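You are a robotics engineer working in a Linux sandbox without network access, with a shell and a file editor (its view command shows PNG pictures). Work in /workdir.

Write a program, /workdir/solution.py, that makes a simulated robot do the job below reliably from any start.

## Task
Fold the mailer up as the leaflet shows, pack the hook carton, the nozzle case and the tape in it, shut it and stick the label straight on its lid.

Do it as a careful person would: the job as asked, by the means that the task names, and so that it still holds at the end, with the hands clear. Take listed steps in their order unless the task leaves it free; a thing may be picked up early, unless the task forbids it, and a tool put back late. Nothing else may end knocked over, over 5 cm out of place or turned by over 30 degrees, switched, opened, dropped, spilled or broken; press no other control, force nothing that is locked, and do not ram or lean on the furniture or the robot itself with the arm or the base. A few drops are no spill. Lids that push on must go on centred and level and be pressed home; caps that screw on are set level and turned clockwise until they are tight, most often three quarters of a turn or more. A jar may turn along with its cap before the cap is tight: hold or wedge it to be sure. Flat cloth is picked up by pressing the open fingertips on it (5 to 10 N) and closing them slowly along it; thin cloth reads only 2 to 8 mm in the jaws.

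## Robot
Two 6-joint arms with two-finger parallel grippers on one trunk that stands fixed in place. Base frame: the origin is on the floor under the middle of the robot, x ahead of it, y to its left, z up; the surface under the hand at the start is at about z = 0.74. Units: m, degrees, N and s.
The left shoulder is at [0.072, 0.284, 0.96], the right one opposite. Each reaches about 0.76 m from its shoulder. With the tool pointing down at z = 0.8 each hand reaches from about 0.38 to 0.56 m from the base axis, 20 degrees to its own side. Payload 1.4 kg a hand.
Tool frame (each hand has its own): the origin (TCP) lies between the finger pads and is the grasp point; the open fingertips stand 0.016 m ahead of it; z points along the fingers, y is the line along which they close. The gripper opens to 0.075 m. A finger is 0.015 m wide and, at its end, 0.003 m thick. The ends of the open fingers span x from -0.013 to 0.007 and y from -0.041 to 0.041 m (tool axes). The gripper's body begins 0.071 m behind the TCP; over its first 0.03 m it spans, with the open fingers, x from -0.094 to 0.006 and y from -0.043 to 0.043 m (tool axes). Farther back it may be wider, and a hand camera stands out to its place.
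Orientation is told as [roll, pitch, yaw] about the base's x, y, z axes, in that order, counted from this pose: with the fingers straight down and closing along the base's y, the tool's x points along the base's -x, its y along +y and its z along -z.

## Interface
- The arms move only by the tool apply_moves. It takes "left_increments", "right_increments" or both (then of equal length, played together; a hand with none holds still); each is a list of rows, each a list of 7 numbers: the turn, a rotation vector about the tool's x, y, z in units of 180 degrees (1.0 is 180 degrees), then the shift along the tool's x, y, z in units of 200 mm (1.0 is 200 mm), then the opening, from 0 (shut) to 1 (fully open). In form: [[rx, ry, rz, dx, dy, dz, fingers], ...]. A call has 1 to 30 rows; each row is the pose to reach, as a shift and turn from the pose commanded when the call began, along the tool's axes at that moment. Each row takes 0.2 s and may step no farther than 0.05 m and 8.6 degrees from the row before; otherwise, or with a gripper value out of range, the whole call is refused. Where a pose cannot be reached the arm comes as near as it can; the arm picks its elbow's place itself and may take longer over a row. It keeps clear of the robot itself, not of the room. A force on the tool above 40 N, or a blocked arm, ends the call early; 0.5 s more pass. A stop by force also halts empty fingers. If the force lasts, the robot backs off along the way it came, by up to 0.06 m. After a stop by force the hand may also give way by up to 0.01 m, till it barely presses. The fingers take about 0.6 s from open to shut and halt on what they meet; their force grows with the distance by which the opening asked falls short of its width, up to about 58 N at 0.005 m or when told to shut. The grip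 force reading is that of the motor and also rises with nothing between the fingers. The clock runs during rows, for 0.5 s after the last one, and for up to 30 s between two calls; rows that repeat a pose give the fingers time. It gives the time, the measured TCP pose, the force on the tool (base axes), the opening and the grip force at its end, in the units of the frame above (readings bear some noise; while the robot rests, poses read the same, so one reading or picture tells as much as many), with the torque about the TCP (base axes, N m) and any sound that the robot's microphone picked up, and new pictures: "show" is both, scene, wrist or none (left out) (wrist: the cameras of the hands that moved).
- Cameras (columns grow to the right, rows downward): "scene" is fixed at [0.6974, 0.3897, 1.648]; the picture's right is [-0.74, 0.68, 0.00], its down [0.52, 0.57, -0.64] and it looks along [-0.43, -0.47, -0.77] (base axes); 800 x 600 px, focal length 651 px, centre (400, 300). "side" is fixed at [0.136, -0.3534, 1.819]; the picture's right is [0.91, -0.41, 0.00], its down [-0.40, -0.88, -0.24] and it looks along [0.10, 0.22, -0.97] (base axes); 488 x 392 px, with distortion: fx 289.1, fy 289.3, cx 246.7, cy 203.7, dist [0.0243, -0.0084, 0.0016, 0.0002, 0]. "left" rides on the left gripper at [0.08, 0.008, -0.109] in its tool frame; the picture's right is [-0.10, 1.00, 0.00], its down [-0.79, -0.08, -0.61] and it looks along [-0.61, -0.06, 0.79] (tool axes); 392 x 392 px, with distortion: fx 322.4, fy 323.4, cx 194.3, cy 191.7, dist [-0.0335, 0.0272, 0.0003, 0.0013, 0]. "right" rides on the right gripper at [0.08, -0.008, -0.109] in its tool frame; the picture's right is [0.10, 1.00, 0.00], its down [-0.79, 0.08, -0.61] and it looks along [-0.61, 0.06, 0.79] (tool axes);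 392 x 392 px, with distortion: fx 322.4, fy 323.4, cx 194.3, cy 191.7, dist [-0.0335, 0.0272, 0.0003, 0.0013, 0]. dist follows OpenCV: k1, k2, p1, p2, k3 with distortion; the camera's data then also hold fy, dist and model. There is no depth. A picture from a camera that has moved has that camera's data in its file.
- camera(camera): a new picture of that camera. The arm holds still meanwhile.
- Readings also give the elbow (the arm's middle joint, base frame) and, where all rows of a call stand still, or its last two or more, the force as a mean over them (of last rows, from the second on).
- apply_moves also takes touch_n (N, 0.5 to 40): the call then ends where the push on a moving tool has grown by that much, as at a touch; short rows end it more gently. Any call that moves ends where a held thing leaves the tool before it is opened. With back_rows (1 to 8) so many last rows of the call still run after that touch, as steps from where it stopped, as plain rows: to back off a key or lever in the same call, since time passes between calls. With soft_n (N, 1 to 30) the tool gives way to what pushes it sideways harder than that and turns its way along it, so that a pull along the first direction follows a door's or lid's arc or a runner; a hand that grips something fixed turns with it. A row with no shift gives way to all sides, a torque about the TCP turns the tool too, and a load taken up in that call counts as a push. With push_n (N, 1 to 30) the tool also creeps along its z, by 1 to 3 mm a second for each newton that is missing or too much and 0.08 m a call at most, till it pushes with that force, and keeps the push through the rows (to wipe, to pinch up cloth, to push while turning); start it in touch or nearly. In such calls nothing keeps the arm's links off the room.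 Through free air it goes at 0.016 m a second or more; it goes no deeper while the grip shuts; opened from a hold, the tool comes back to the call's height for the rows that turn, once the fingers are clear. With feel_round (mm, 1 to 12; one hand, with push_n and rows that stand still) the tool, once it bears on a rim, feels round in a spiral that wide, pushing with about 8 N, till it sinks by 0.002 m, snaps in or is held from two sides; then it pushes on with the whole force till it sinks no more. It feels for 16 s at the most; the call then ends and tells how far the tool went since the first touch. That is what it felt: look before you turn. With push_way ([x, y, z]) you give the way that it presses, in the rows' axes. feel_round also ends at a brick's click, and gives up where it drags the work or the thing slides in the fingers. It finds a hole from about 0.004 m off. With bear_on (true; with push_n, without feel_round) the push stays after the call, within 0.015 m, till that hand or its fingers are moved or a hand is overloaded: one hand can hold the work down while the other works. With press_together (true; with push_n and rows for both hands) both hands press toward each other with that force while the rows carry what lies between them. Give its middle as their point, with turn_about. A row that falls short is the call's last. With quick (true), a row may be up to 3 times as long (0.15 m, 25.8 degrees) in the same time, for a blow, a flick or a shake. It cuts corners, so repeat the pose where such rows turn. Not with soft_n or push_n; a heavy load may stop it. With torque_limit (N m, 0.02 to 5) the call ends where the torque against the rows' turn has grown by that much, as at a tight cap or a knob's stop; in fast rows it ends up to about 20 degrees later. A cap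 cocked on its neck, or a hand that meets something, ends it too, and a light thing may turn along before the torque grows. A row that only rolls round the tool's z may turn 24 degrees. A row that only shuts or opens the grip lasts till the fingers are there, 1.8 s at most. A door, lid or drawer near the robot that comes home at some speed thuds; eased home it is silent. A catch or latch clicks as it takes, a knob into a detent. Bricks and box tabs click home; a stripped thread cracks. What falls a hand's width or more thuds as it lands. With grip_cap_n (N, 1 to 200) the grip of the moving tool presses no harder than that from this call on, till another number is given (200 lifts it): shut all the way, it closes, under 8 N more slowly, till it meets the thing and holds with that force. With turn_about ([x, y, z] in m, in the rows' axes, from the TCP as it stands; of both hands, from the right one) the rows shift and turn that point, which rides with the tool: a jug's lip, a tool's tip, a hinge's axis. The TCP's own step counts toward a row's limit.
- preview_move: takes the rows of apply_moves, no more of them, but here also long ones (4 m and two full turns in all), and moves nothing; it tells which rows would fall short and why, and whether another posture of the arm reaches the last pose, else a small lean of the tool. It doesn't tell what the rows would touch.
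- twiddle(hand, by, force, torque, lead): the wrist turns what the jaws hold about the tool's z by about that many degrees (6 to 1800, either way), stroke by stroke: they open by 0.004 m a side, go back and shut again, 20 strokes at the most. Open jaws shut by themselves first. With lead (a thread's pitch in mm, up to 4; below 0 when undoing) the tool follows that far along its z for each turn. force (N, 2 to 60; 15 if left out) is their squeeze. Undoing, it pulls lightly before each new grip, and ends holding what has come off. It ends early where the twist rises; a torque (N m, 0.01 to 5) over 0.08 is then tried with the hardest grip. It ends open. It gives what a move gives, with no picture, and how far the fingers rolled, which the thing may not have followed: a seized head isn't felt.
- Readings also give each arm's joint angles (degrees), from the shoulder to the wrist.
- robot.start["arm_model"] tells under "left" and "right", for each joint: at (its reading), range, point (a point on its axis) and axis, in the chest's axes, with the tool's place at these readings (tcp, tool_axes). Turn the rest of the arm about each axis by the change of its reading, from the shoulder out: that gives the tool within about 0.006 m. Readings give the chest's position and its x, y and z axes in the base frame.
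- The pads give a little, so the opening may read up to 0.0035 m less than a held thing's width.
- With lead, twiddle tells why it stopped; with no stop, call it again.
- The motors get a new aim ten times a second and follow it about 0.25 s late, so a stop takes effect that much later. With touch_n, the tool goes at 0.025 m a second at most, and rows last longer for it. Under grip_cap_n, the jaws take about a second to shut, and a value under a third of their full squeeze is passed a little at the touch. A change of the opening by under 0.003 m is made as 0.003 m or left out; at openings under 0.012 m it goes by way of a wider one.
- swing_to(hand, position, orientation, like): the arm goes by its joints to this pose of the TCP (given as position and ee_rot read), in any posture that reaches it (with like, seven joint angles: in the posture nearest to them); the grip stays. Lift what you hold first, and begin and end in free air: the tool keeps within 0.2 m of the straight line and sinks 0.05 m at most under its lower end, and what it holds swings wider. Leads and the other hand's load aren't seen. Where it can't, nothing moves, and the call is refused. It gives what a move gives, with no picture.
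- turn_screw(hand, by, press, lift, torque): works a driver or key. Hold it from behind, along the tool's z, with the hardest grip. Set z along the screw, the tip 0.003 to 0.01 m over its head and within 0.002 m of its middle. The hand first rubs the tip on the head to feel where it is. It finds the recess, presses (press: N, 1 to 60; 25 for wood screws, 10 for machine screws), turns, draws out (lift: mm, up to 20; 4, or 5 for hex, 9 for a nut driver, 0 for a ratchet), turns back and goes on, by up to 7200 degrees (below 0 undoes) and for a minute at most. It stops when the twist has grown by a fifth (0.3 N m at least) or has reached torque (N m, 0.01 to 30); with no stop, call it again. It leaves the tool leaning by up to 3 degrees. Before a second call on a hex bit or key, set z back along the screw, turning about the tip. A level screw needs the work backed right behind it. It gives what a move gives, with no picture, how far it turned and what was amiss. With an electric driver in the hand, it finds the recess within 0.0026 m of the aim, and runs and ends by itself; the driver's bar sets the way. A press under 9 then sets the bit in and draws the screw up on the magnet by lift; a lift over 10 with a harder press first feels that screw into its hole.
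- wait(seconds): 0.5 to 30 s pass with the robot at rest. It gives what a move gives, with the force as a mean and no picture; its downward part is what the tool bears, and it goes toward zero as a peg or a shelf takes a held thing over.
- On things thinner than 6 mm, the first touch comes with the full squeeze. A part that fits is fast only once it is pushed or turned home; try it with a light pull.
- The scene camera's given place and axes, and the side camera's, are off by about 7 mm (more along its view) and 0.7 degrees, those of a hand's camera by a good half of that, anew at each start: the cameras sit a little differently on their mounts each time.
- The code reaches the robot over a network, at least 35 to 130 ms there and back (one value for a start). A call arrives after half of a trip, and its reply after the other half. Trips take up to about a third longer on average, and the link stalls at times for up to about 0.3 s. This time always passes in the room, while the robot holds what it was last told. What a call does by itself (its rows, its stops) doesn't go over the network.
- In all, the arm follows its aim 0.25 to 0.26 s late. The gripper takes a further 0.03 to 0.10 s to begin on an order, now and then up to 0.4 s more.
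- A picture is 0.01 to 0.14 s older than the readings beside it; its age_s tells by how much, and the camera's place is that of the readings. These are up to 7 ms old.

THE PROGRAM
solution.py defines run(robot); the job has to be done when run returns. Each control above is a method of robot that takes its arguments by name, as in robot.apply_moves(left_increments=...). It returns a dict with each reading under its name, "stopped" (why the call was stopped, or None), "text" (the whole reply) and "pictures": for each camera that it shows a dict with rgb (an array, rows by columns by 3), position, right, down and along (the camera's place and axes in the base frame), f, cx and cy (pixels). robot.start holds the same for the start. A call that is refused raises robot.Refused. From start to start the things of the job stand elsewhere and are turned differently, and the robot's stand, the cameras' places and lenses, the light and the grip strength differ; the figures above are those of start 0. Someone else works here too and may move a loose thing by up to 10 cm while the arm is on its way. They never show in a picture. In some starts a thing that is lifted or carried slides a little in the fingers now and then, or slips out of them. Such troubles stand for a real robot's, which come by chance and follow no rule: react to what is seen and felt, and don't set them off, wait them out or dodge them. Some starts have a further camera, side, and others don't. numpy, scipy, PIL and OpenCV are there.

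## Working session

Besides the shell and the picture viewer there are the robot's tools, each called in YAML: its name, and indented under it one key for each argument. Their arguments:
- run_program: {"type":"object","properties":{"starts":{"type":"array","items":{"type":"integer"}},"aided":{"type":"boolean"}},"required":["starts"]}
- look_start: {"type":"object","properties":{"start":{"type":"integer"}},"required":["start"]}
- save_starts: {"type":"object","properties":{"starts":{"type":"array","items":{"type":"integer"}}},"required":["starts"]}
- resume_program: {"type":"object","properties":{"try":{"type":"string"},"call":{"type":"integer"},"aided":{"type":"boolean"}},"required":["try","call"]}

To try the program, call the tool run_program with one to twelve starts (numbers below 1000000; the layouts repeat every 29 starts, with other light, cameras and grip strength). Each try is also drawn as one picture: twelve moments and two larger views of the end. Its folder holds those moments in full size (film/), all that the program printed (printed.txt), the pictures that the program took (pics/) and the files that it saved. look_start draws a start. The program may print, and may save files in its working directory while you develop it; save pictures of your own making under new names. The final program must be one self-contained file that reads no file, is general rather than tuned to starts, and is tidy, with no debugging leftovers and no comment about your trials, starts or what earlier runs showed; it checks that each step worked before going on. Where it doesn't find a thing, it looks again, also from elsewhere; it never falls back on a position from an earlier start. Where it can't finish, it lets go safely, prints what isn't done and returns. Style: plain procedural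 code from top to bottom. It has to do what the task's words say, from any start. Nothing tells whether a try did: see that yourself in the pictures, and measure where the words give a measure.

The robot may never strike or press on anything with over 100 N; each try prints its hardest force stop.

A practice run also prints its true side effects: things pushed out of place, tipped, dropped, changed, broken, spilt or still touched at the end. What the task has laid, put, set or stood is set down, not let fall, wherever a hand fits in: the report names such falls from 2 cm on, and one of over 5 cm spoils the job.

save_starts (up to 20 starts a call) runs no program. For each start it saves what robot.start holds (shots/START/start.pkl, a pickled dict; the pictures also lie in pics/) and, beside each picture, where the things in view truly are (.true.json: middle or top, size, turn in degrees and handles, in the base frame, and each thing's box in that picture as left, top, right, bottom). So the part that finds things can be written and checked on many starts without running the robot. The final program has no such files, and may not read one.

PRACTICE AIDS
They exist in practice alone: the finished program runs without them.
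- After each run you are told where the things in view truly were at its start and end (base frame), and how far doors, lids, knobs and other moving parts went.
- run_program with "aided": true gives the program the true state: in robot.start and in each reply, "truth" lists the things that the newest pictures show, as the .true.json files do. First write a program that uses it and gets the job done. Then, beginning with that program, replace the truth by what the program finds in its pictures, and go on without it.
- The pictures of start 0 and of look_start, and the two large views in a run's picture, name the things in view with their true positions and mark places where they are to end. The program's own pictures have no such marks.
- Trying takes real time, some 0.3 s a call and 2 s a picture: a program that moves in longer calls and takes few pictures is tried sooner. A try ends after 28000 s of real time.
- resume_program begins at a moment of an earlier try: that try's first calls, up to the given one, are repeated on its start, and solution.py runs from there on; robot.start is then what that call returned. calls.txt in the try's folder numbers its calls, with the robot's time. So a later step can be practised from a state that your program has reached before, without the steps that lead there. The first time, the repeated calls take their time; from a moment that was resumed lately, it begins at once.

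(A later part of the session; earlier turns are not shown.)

```bash
cd /workdir; ls; ls runs/152_start177 runs/152_start180 runs/150_start152; ls -la runs/150_start153; df -h . | tail -1; nproc; cat src/g_pack.py; sed -n '/^def label():/,$p' src/i_label.py
```

```text
__pycache__
dev
mk.sh
pics
rel.sh
runs
shots
solution.py
src
src_115
src_128
src_129
src_130
src_138
src_149
src_152
start0
v
runs/150_start152:
calls.txt
ck_0.pkl
film.png
out.txt
printed.txt
solution.py

runs/152_start177:
calls.txt
film.png
printed.txt
solution.py

runs/152_start180:
calls.txt
film.png
printed.txt
solution.py
total 1532
drwxr-xr-x   2 agent agent    4096 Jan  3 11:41 .
drwxr-xr-x 252 agent agent   12288 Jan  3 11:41 ..
-rw-r--r--   1 agent agent   14748 Jan  1  1970 calls.txt
-rw-r--r--   1 agent agent   10431 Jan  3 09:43 ck_0.pkl
-rw-r--r--   1 agent agent   11146 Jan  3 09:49 ck_1.pkl
-rw-r--r--   1 agent agent   11096 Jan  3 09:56 ck_2.pkl
-rw-r--r--   1 agent agent   10960 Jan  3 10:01 ck_3.pkl
-rw-r--r--   1 agent agent   11085 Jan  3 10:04 ck_4.pkl
-rw-r--r--   1 agent agent   11153 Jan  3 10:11 ck_5.pkl
-rw-r--r--   1 agent agent   10573 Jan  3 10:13 ck_6.pkl
-rw-r--r--   1 agent agent   10901 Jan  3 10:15 ck_7.pkl
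-rw-r--r--   1 agent agent 1312334 Jan  1  1970 film.png
-rw-r--r--   1 agent agent   10891 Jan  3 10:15 out.txt
-rw-r--r--   1 agent agent      49 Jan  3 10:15 printed.txt
-rw-r--r--   1 agent agent  105748 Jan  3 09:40 solution.py
/dev/vda        252G  4.2G   78G   6% /
2


# ---------------------------------------------------------------- packing

# Length and width of each thing, and how far to the right of the mailer's middle it goes (mm).
GOODS = {"hook carton": (75, 48, -49), "nozzle case": (62, 40, 0), "tape": (49, 49, 52)}
BESIDE = (-40, 215, 125)  # where the hand passes the standing lid on its way between tray and mailer
Grasp = namedtuple("Grasp", "p R lean by_ends width over")


def heading_of(place):
    return np.degrees(np.arctan2(place[1] + 0.3, place[0] - 0.06))


def choose_grasp(name, place):
    """A way to take a thing at this x, y and yaw by two sides, and the place from which the hand then sees it.

    The hand leans as it has to under the standing lid; the less it leans, the nearer to its end it takes the thing.
    Where need be it comes a little askew, and the jaws turn the thing straight. The last resort is an upright hand.
    """
    yaws = [heading_of(place) + k for k in (0, 20, -20, 40, -40, 65, -65, 90, -90)] if name == "tape" else [place[2], place[2] + 180]
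    choices = []
    for skews, leans in (((0,), (32, 36, 40, 28, 24)), ((12, -12, 22, -22), (32, 40, 48, 24)),
                         ((0, 12, -12, 22, -22), (18, 12)), ((0, -12, 12), (0,))):
        choices += [(yaw, skew, lean, False) for skew in skews for lean in leans for yaw in yaws]
        if name == "nozzle case" and skews == (0,):
            choices += [(yaw + 90, 0, lean, True) for lean in (32, 36, 40, 24, 16) for yaw in yaws]
    grasps = []
    for yaw, skew, lean, by_ends in choices:
        R, ahead = turn(Z, yaw + skew) @ stance(0, lean), min(2, 1.3 * lean - 39) - 0.4 * (GOODS[name][0] - 62)
        ahead = 4 if name == "tape" or by_ends or not lean else ahead
        tip = np.r_[place[:2], TABLE + 0.011] + ahead / 1000 * turn(Z, yaw)[:, 0]
        for sight in (turn(Z, yaw + skew) @ stance(0, angle) for angle in (lean, lean / 2, 0)):
            grasps.append(Grasp(tip - R @ TIP, R, lean, by_ends, GOODS[name][0 if by_ends else 1], (tip - 0.115 * sight[:, 2], sight)))
    return within_reach("right", [([(grasp.p, grasp.R), grasp.over], grasp) for grasp in grasps], name)


def holds(width):
    return abs(S.last["right_opening"] * 1000 - width + 1) < 6


def pick(name):
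    """Find a thing, take it gently by two sides and lift it. Gives the grasp, or None if it was missed.

    A thing that only an upright hand reaches is just turned across the arm's way, for the next attempt.
    """
    place = search(name)
    for _ in range(4):
        grasp = choose_grasp(name, place)
        travel({"right": (*grasp.over, JAW)})
        before, (score, place) = place, spot(look("right"), name, place, 0.13, 0.001)
        print("close look %.2f" % score, None if place is None else (place - before) * [1000, 1000, 1])  #dev
        if score < 0.35:
            park("right")
            place = search(name)
        elif np.linalg.norm((place - before)[:2]) < 0.015:
            break
    else:
        raise Failed("the %s is not seen well enough" % name)
    grasp = choose_grasp(name, place)
    judge(name, place)  #dev
    p, R, opening = grasp.p, grasp.R, min(JAW, grasp.width / 1000 + 0.027)
    travel({"right": (*grasp.over, JAW)})
    go("right", p + Z * 0.025, R, opening, step=0.025)
    go("right", p, R, step=0.008)
    go("right", p, R, 0, rest=6, grip_cap_n=12)
    rep("gripped %d %s" % (grasp.lean, grasp.by_ends), "right")  #dev
    if not grasp.lean:
        R = turn(Z, heading_of(place) - 55) @ DOWN
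        go("right", p + Z * 0.002, R)
    elif holds(grasp.width):
        go("right", p + Z * 0.04, R, step=0.015)
        go("right", *grasp.over)
        return grasp if holds(grasp.width) else None
    go("right", *aim("right"), opening, rest=2)
    go("right", p + Z * 0.1, R)
    return None


def set_down(u, v, axes, opening):
    """Lower the held thing the last bit, let go and take the hand out.

    The fingertips stay level with the neighbours' tops; lower down they would shove those under the lid's wing.
    """
    trace("right", [((u, v, 18), axes)], step=0.005)
    rep("down", "right")  #dev
    trace("right", [((u, v, 18), axes, opening)], rest=2)
    trace("right", [((u, v, 32), axes, opening)], step=0.008)
    trace("right", [((u - 3, v * 0.7, 60), axes, opening), ((u - 15, v * 0.6, 115), axes, opening)])


def put_in(name, grasp):
    """Take the held thing to its place in the mailer; beside a wall the hand leans away from it. False if it is lost."""
    length, _, v = GOODS[name]
    axes = stance(-90, 0, grasp.lean) if grasp.by_ends else leaning(-v / 4.7, grasp.lean)
    u = 0 if grasp.by_ends else min(46 - length / 2, 1.3 * grasp.lean - 35)
    travel({"right": at("right", BESIDE, axes)})
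    trace("right", [((u - 15, v * 0.6, 110), axes)])
    if not holds(grasp.width):
        return False
    trace("right", [((u, v * 0.7, 60), axes), ((u, v, 28), axes)], step=0.015)
    held = holds(grasp.width)
    set_down(u, v, axes, grasp.width + 4)
    return held


def put_right(name, u, v, yaw):
    """Take a thing that has dropped into the mailer by its sides again, and move it to its place."""
    _, width, goal = GOODS[name]
    tip, slope = np.clip(u, -7, 10), np.tan(np.radians(yaw))
    v, opening = v + (tip - u) * slope, min(75, width * np.hypot(1, slope) + 16 * abs(slope) + 12)
    v = np.clip(v, opening / 2 - 80, 80 - opening / 2)
    axes = leaning(-v / 4.7, 32)
    travel({"right": at("right", (tip - 12, v * 0.6, 115), axes, opening)})
    trace("right", [((tip, v * 0.7, 60), axes, opening), ((tip, v, 36), axes, opening)], step=0.015)
    trace("right", [((tip, v, 15), axes, opening)], step=0.005)
    rep("beside", "right")  #dev
    if tip_height("right") < 21:
        trace("right", [((tip, v, 13), axes)], rest=6, grip_cap_n=12)
    rep("regripped", "right")  #dev
    if holds(width):
        end, upright = min(tip + 7 - u, 16), leaning(-goal / 4.7, 32)
        trace("right", [((tip, v, 20), axes), ((end, goal, 24), upright)], step=0.01)
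        return set_down(end, goal, upright, width + 5)
    trace("right", [((tip, v, 15), axes, opening)], rest=2)
    trace("right", [((tip, v, 36), axes, opening), ((tip, v * 0.7, 60), axes, opening), ((tip - 12, v * 0.6, 115), axes, opening)])


def seen_inside(name):
    """A thing's u, v (mm) and yaw in the mailer, mirrored as for the right hand; None if it is not in it."""
    views = locate("right", viewpoint="above")
    score, place = max((spot(view, name, S.pose, 0.11, 0.002) for view in views.values()), key=lambda found: found[0])
    print("packed", name, "%.2f" % score, None if place is None else local(np.r_[place[:2], TABLE])[:2])  #dev
    show_items()  #dev
    if score < 0.2:
        return None
    u, v = (place - S.pose)[:2] @ turn(Z, S.pose[2])[:2, :2] * [1000, -1000]
    yaw = 0 if name == "tape" else (S.pose[2] - place[2] + 90) % 180 - 90
    return (u, v, yaw) if abs(u) < 38 and abs(v) < 70 else None


def in_the_way(name, u, v, yaw):
    """Whether a thing would hinder the flap, a wing or the next thing, and lies so that it can be taken again."""
    length, _, goal = GOODS[name]
    return abs(yaw) < 40 and (u - length / 2 < -45 or abs(v) > 57 or name != "tape" and abs(v - goal) > 11)


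def pack_thing(name):
    """Tells whether it got in."""
    grasp = pick(name)
    if not grasp:
        return False
    brought = put_in(name, grasp)
    place = seen_inside(name)
    for _ in range(2):
        if place and in_the_way(name, *place):
            put_right(name, *place)
            place = seen_inside(name)
    return brought or place is not None


def pack():
    for name in GOODS:
        for _ in range(5):
            packed = pack_thing(name)
            park("right")
            if packed:
                break
        else:
            raise Failed("the %s does not get into the mailer" % name)
def label():
    for _ in range(3):
        park(*HANDS)
        if lay_label(take_label()):
            break
    else:
        raise Failed("the label is not caught")
    press_label()
    locate("right", viewpoint="lid")
    error = label_error(held=False)
    park("right")
    if error is None or abs(error[2]) > 5:
        raise Failed("the label does not lie straight on the lid")
```

View /workdir/runs/152_start180/film.png

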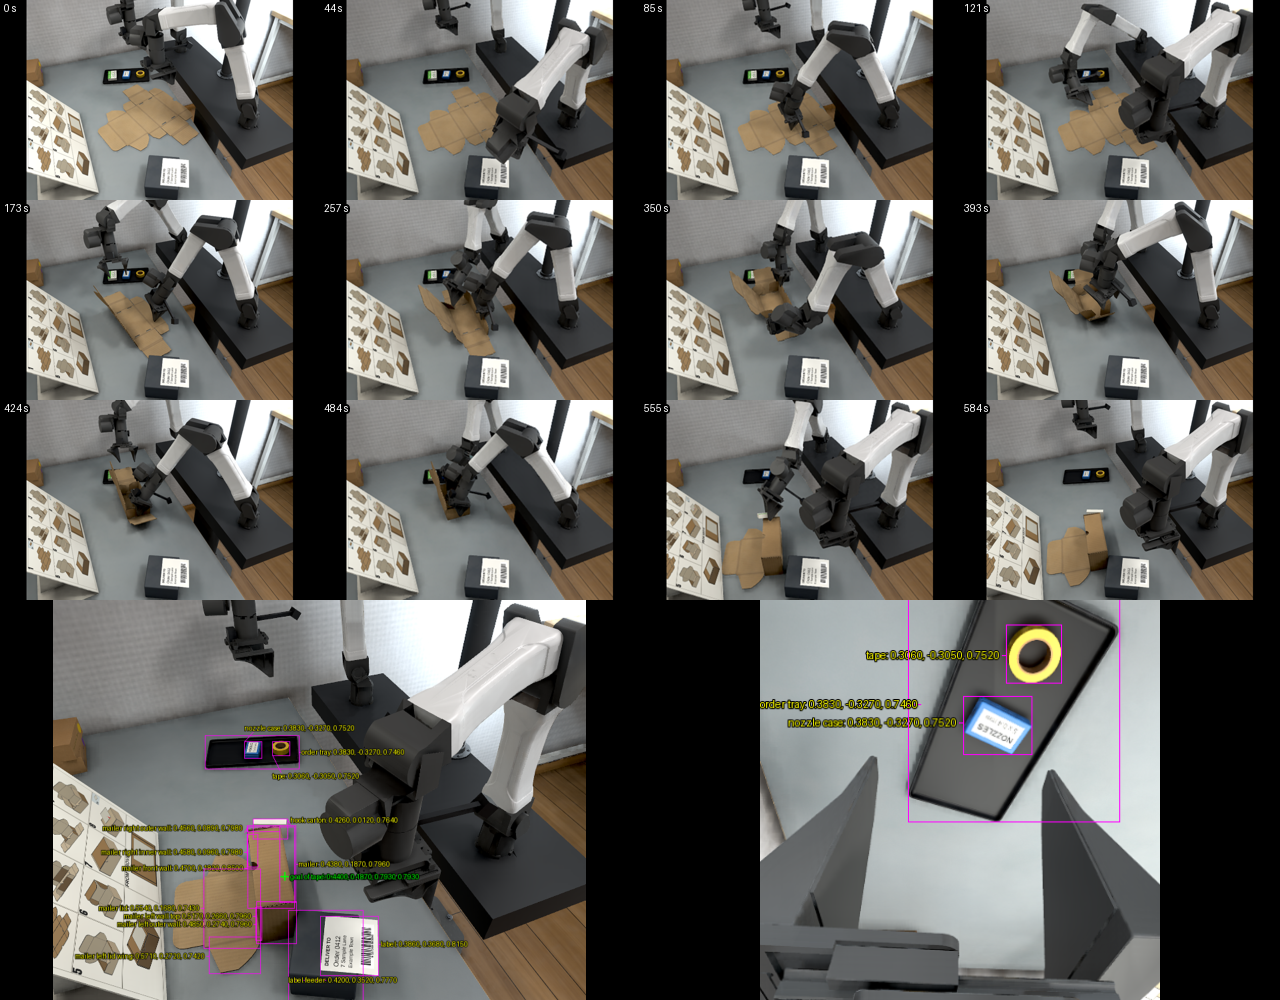

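View /workdir/runs/152_start184/film.png

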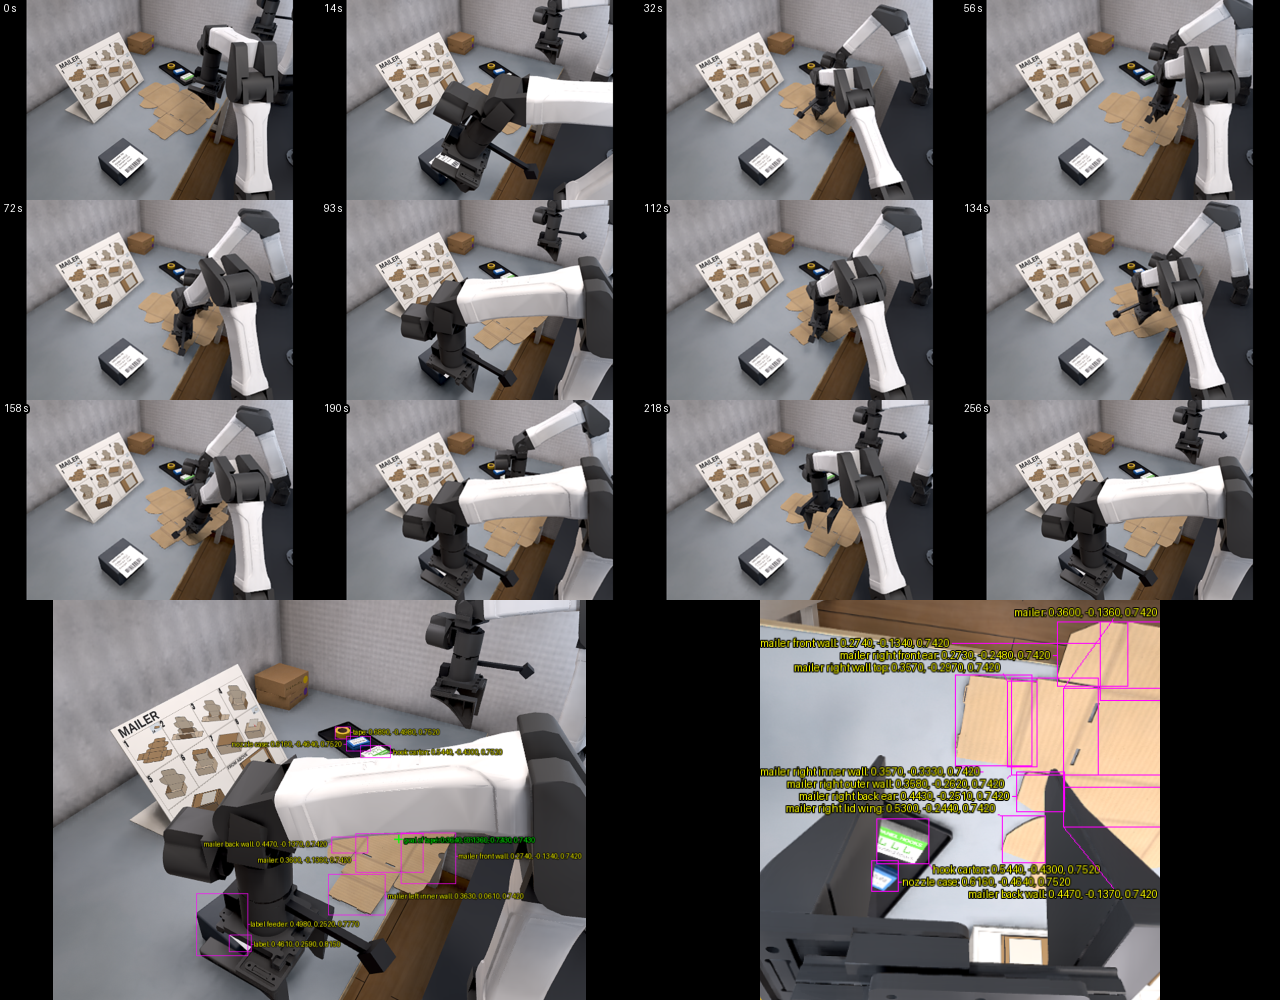

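```bash
cd /workdir && for s in 180 178; do echo $s; tail -75 runs/152_start$s/calls.txt | awk '{printf "%s:%s:%s ", $1,$2,substr($4,1,1); for(i=5;i<=NF;i++) printf "%s ", $i}'; echo; done; cat runs/152_start181/calls.txt | awk '{printf "%s:%s:%s ", $1,$2,substr($4,1,1); for(i=5;i<=NF;i++) printf "%s ", $i}'
```

```text
180
362:479.4:a 363:480.8:a 364:482.2:a 365:483.6:a 366:484.4:a 367:485.8:a 368:487.2:a 369:490.2:a 370:491.4:a 371:492.2:a 372:493.8:a 373:494.6:a 374:495.4:a 375:496.7:a 376:498.1:a 377:501.1:a 378:501.2:c 379:501.3:c 380:501.4:c 381:501.5:c 382:505.3:a 383:505.3:c 384:505.4:c 385:510.9:a 386:511.0:c 387:513.0:a 388:514.3:a 389:515.8:a 390:519.5:a 391:520.7:a 392:522.2:a 393:523.0:a 394:526.7:a 395:526.8:c 396:526.9:c 397:532.4:a 398:532.4:c 399:534.4:a 400:535.9:a 401:537.3:a 402:541.1:a 403:542.3:a 404:543.6:a 405:547.4:a 406:549.6:a 407:551.6:a 408:552.6:a 409:554.0:a 410:554.9:a 411:556.4:a 412:560.1:a 413:560.2:c 414:560.3:c 415:560.4:c 416:560.5:c 417:564.6:a 418:564.7:c 419:564.8:c 420:564.9:c 421:565.0:c 422:569.1:a 423:569.2:c 424:569.3:c 425:569.4:c 426:569.5:c 427:572.9:a 428:574.3:a 429:575.3:a 430:576.1:a 431:577.5:a 432:578.2:a 433:579.4:a 434:580.4:a 435:581.2:a 436:584.2:a 
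178
544:711.9:a 545:712.9:a 546:715.0:a 547:717.0:a 548:719.1:a 549:723.1:a 550:723.1:c 551:723.2:c 552:723.2:c 553:723.3:c 554:726.5:a 555:727.4:a 556:728.2:a 557:729.7:a 558:730.5:a 559:731.2:a 560:732.6:a 561:733.4:a 562:735.2:a 563:736.5:a 564:736.6:c 565:736.6:c 566:736.7:c 567:736.8:c 568:741.4:a 569:743.2:a 570:744.5:a 571:745.8:a 572:746.7:a 573:748.3:a 574:749.5:a 575:750.8:a 576:751.9:a 577:752.9:a 578:754.7:a 579:756.1:a 580:758.0:a 581:758.8:a 582:759.5:a 583:760.3:a 584:762.8:w 585:764.4:a 586:766.3:a 587:768.5:a 588:768.5:c 589:768.6:c 590:768.6:c 591:768.7:c 592:771.9:a 593:772.0:c 594:772.0:c 595:776.1:a 596:776.2:c 597:777.6:a 598:778.3:a 599:781.3:a 600:782.8:a 601:788.4:a 602:791.4:a 603:793.7:a 604:793.7:c 605:795.1:a 606:799.0:a 607:799.1:c 608:799.1:c 609:800.2:a 610:801.6:a 611:802.5:a 612:803.3:a 613:804.6:a 614:805.4:a 615:806.5:a 616:807.5:a 617:808.2:a 618:809.5:a 
1:2.2:a 2:2.2:c 3:2.3:c 4:10.7:a 5:12.4:a 6:13.2:a 7:14.0:a 8:14.7:a 9:15.5:a 10:16.3:a 11:17.1:a 12:17.8:a 13:18.6:a 14:19.4:a 15:20.1:a 16:21.3:a 17:22.1:a 18:22.9:a 19:24.2:a 20:25.0:a 21:26.4:a 22:27.1:a 23:28.3:a 24:29.1:a 25:30.2:a 26:31.0:a 27:31.8:a 28:32.6:a 29:33.3:a 30:34.7:a 31:35.9:a 32:37.1:a 33:40.0:a 34:40.8:a 35:42.2:a 36:43.4:a 37:44.8:a 38:48.6:a 
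```

```bash
cd /workdir && ls && wc -l src/*.py && cat mk.sh rel.sh && cat src/a_base.py
```

```text
__pycache__
dev
mk.sh
pics
rel.sh
runs
shots
solution.py
src
src_115
src_128
src_129
src_130
src_138
src_149
src_152
start0
v
  264 src/a_base.py
  251 src/b_cam.py
  114 src/c_frame.py
   49 src/d_model.py
  234 src/d_see.py
  121 src/d_spot.py
  117 src/d_z_place.py
  104 src/e_walls.py
  255 src/f_sides.py
  170 src/g_pack.py
  184 src/h_lid.py
  152 src/i_label.py
   29 src/z_run.py
 2044 total
#!/bin/bash
cd /workdir; cat src/*.py dev/devlib.py ${1:-dev/e1.py} > solution.py; python3 -m py_compile solution.py
#!/bin/bash
cd /workdir; cat src/*.py | grep -v '#dev$' > solution.py; python3 -m py_compile solution.py
"""Fold a roll-end mailer, pack three things in it, shut it and label it.

Lengths are in metres unless a name or comment says mm; angles are in degrees.
The mailer's frame has its origin on the table under the middle of the base panel,
u toward the lid, v to the left and z up.
"""
import re
from collections import namedtuple
from types import SimpleNamespace

import cv2
import numpy as np
from scipy.ndimage import map_coordinates
from scipy.optimize import least_squares
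from scipy.spatial.transform import Rotation

HANDS = ("left", "right")
SIGN = {"left": 1, "right": -1}
TABLE = 0.74
JAW = 0.075
STIFFNESS = 4.5  # of an arm against an upward push at its stiffest, N per mm
JOINT_STIFFNESS = np.array([250, 350, 170, 15, 14, 11])  # N m per radian
X, Y, Z = np.eye(3)
DOWN = np.diag([-1.0, 1.0, -1.0])
TIP = np.array([0.0, 0.0, 0.016])
LIMITS = np.array([[-148, 173], [-88, 118], [25, 175], [-88, 88], [2, 178], [-118, 118]], float)
UPPER_ARM, FOREARM, WRIST_LINK = 0.264, (0.245, 0.06), 0.074
WRIST = np.array([-0.044, 0.0, -0.1663])

S = SimpleNamespace()


class Failed(Exception):
    """A step that did not work and cannot be made good."""


# ---------------------------------------------------------------- geometry

def turn(axis, degrees):
    """Rotation matrix about a unit axis."""
    return cv2.Rodrigues(np.asarray(axis, float) * np.radians(degrees))[0]


def turn_of(R):
    """Rotation vector of a matrix, in degrees."""
    return Rotation.from_matrix(R).as_rotvec(degrees=True)


def unit(v):
    return np.asarray(v, float) / np.linalg.norm(v)


def from_angles(angles):
    return Rotation.from_euler("xyz", angles, degrees=True).as_matrix() @ DOWN


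# ---------------------------------------------------------------- arms

def joints(hand, p, R):
    """Joint angles for a tool pose; beyond the arm's length, those of the stretched arm."""
    s = SIGN[hand]
    wrist = p + R @ WRIST - [0.06, 0.3 * s, 0.96]
    heading = np.arctan2(wrist[1], wrist[0])
    out = np.array([np.cos(heading), np.sin(heading), 0.0])
    across = np.array([-out[1], out[0], 0.0])
    pitch = np.arctan2(R[:, 2] @ out, R[2, 2]) % (2 * np.pi)
    link = np.sin(pitch) * out + np.cos(pitch) * Z
    hinge = np.cos(pitch) * -out + np.sin(pitch) * Z
    end = wrist - WRIST_LINK * link
    r, h, fore = end @ out - 0.02, end[2], np.hypot(*FOREARM)
    cosine = (r * r + h * h - UPPER_ARM ** 2 - fore ** 2) / (2 * UPPER_ARM * fore)
    bend = np.arccos(np.clip(cosine, -1, 1))
    shoulder = np.arctan2(r, h) - np.arctan2(fore * np.sin(bend), UPPER_ARM + fore * np.cos(bend))
    elbow = bend + np.arctan2(FOREARM[1], FOREARM[0])
    lean = np.pi / 2 + s * np.arcsin(np.clip(R[:, 2] @ across, -1, 1))
    roll = s * np.arctan2(-R[:, 1] @ hinge, -R[:, 0] @ hinge)
    return np.degrees([-s * heading, shoulder, elbow, pitch - shoulder - elbow, lean, roll])


def arm_chain(hand, q):
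    """Points along the arm from its shoulder to its wrist at these joint angles, and the tool's axes."""
    s = SIGN[hand]
    R = turn(Z, -s * q[0])
    chain = [np.array([0.06, 0.3 * s, 0.96]) + 0.02 * R[:, 0]]
    for angle, bulge, link in zip(q[1:4], (0, FOREARM[1], 0.055), (UPPER_ARM * Z, FOREARM[0] * Z - FOREARM[1] * X, WRIST_LINK * Z)):
        R = R @ turn(Y, angle)
        chain += [chain[-1] + R @ [-bulge, 0, 0.06], chain[-1] + R @ link]
    return chain, R @ turn(X, -s * (q[4] - 90)) @ turn(Z, -s * q[5])


def tool_pose(hand, q):
    chain, R = arm_chain(hand, q)
    return chain[-1] - R @ WRIST, R


def room(hand, p, R):
    """Degrees left to the nearest joint limit at this pose."""
    q = joints(hand, p, R)
    return min((q - LIMITS[:, 0]).min(), (LIMITS[:, 1] - q).min())


def leeway(hand, p, R):
    """Spare mm between the gripper or its camera and the robot's platform and shoulders; joint limits count likewise."""
    points = p + np.array([[-0.044, 0, -0.09], [-0.044, 0, -0.16], [-0.044, 0, -0.2], [0.07, 0, -0.12]]) @ R.T
    points[:, 1] = np.abs(points[:, 1])
    gaps = [np.linalg.norm(np.maximum(np.abs(points - centre) - half, 0), axis=1)
            for centre, half in (([0, 0, 0.82], [0.15, 0.432, 0.03]), ([0.06, 0.3, 0.92], [0.05, 0.05, 0.08]))]
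    return min(4 * (room(hand, *read_pose(hand, p, R)) - 3), (1000 * np.array(gaps) - [68, 68, 68, 50]).min())


def within_reach(hand, choices, what):
    """Of (poses, result) pairs, the first result whose poses all have leeway, or else the one that lacks least."""
    best = (-12, None)
    for poses, result in choices:
        least = min(leeway(hand, *pose[:2]) for pose in poses)
        if least > 0:
            return result
        best = max(best, (least, result), key=lambda choice: choice[0])
    if best[1] is None:
        raise Failed("the %s is out of reach" % what)
    return best[1]


def true_pose(hand, p, R, errors=None):
    """Where the tool really is when the motors read this pose.

    The errors are six joint offsets, a shift of the arm's foot (mm) and the sag of two joints.
    """
    e = S.errors[hand] if errors is None else errors
    q = joints(hand, p, R)
    beyond = p - tool_pose(hand, q)[0] if q[2] < LIMITS[2, 0] else 0
    q = q + e[:6]
    q[2] += e[9] * np.sin(np.radians(q[1] + q[2]))
    q[3] += e[10] * np.sin(np.radians(q[1] + q[2] + q[3]))
    p, R = tool_pose(hand, q)
    return p + beyond + e[6:9] / 1000, R


def read_pose(hand, p, R):
    """The pose to command so that the tool really gets to this one."""
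    aim_p, aim_R = p, R
    for _ in range(3):
        got_p, got_R = true_pose(hand, aim_p, aim_R)
        aim_p, aim_R = aim_p + p - got_p, R @ got_R.T @ aim_R
    return aim_p, Rotation.from_matrix(aim_R).as_matrix()


def reading(hand):
    return np.array(S.last[hand + "_position"]), from_angles(S.last[hand + "_ee_rot"])


def where(hand):
    """The true pose of the TCP now."""
    return true_pose(hand, *reading(hand))


def aim(hand):
    """The true pose that the hand was last sent to."""
    return true_pose(hand, *S.command[hand])


def rows_between(ways, step, swing):
    """Cut each hand's list of (place, axes, opening) into equally many short rows; low over the table they are shorter."""
    rows = {hand: [] for hand in ways}
    now = {hand: aim(hand) for hand in ways}
    for index in range(max(len(way) for way in ways.values())):
        goal = {hand: way[min(index, len(way) - 1)] for hand, way in ways.items()}
        shift = {hand: goal[hand][0] - now[hand][0] for hand in ways}
        spin = {hand: turn_of(goal[hand][1] @ now[hand][1].T) for hand in ways}
        stride = min(step, 0.02) if min(goal[hand][0][2] for hand in ways) < TABLE + 0.1 else step
        count = max(max(np.linalg.norm(shift[h]) / stride, np.linalg.norm(spin[h]) / swing) for h in ways)
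        count = max(1, int(np.ceil(count - 0.01)))
        for hand in ways:
            for part in np.arange(1, count + 1) / count:
                pose = now[hand][0] + part * shift[hand], turn(spin[hand], part) @ now[hand][1]
                rows[hand].append((*read_pose(hand, *pose), goal[hand][2]))
            now[hand] = goal[hand][:2]
    return rows


def send(rows, **options):
    """One call of up to 30 rows. Tells why it stopped early, if it did."""
    increments = {}
    for hand in rows:
        p0, R0 = S.command[hand]
        increments[hand + "_increments"] = [
            [*(turn_of(R0.T @ R) / 180), *(R0.T @ (p - p0) / 0.2), float(np.clip(opening / JAW, 0, 1))]
            for p, R, opening in rows[hand]]
    S.last = S.robot.apply_moves(**increments, **options)
    S.heard += re.findall(r"click|thud", S.last["text"])
    stopped = S.last["stopped"]
    shorts = re.findall(r"(left|right) hand out of reach.*?\(row (\d+):.*?short by ([\d.]+) m", S.last["text"])
    for hand in rows:
        p, R, S.opening[hand] = rows[hand][int(shorts[0][1]) - 1 if shorts else -1]
        S.command[hand] = reading(hand) if stopped else (p, R)
    # A row that falls short ends the call; the command then lies so much nearer to where the hand is.
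    for hand, _, missing in shorts:
        (p, R), (read_p, read_R) = S.command[hand], reading(hand)
        part = min(1, (float(missing) + 0.002) / (np.linalg.norm(read_p - p) + 1e-6))
        S.command[hand] = p + part * (read_p - p), turn(turn_of(read_R @ R.T), part) @ R
    if stopped:
        # A stop also takes the load off the idle hand, which may be holding the mailer down.
        for hand in set(HANDS) - set(rows):
            before, S.command[hand] = aim(hand), reading(hand)
            if np.linalg.norm(before[0] - aim(hand)[0]) > 0.004 and "left the tool" in stopped:
                send(rows_between({hand: [(*before, S.opening[hand])]}, 0.01, 5))
    return stopped or shorts and "out of reach"


def move(ways, step=0.035, swing=7.5, rest=0, **options):
    """Take one or both hands through their waypoints; False if they stopped or fell short.

    Whatever slips off the fingers ends a call; the move then goes on.
    """
    rows = rows_between(ways, step, swing)
    rows = {hand: way + way[-1:] * rest for hand, way in rows.items()}
    while all(rows.values()):
        S.stopped = send({hand: way[:30] for hand, way in rows.items()}, **options)
        slipped = re.search(r"row (\d+).*left the tool", S.stopped or "")
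        if slipped:
            ahead = {hand: way[int(slipped[1]) - 1:] for hand, way in rows.items()}
            rows = rows_between({hand: [(*true_pose(hand, p, R), opening) for p, R, opening in way]
                                 for hand, way in ahead.items()}, step, swing)
        elif S.stopped:
            return False
        else:
            rows = {hand: way[30:] for hand, way in rows.items()}
    return True


def go(hand, p, R, opening=None, **options):
    return move({hand: [(p, R, S.opening[hand] if opening is None else opening)]}, **options)


def travel(goals, **options):
    """Take hands through free air to their waypoints by turning each joint evenly."""
    ways = {}
    for hand, (p, R, opening) in goals.items():
        between = np.linspace(joints(hand, *aim(hand)), joints(hand, p, R), 5)[1:-1]
        ways[hand] = [(*tool_pose(hand, q), opening) for q in between] + [(p, R, opening)]
    return move(ways, step=0.045, **options)


def park_pose(hand):
    return np.array([0.29, 0.38 * SIGN[hand], 0.97]), DOWN, S.opening[hand]


def park(*hands):
    travel({hand: park_pose(hand) for hand in hands})


def begin(robot):
    S.robot, S.last, S.heard = robot, robot.start, []
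    S.command = {hand: reading(hand) for hand in HANDS}
    S.opening = {hand: S.last[hand + "_opening"] for hand in HANDS}
    S.errors = {hand: np.zeros(17) for hand in HANDS}
    S.fixed = {name: camera_of(picture) for name, picture in robot.start["pictures"].items() if name not in HANDS}
    S.play = {name: (2, 0.5) if name in HANDS else (12, 1.2) for name in robot.start["pictures"]}
    S.folds, S.locked, S.mount = dict.fromkeys(HINGES, 0.0), set(), {}
    for hand in HANDS:
        camera, (p, R) = camera_of(robot.start["pictures"][hand]), reading(hand)
        S.mount[hand] = camera._replace(p=R.T @ (camera.p - p), R=R.T @ camera.R)
```

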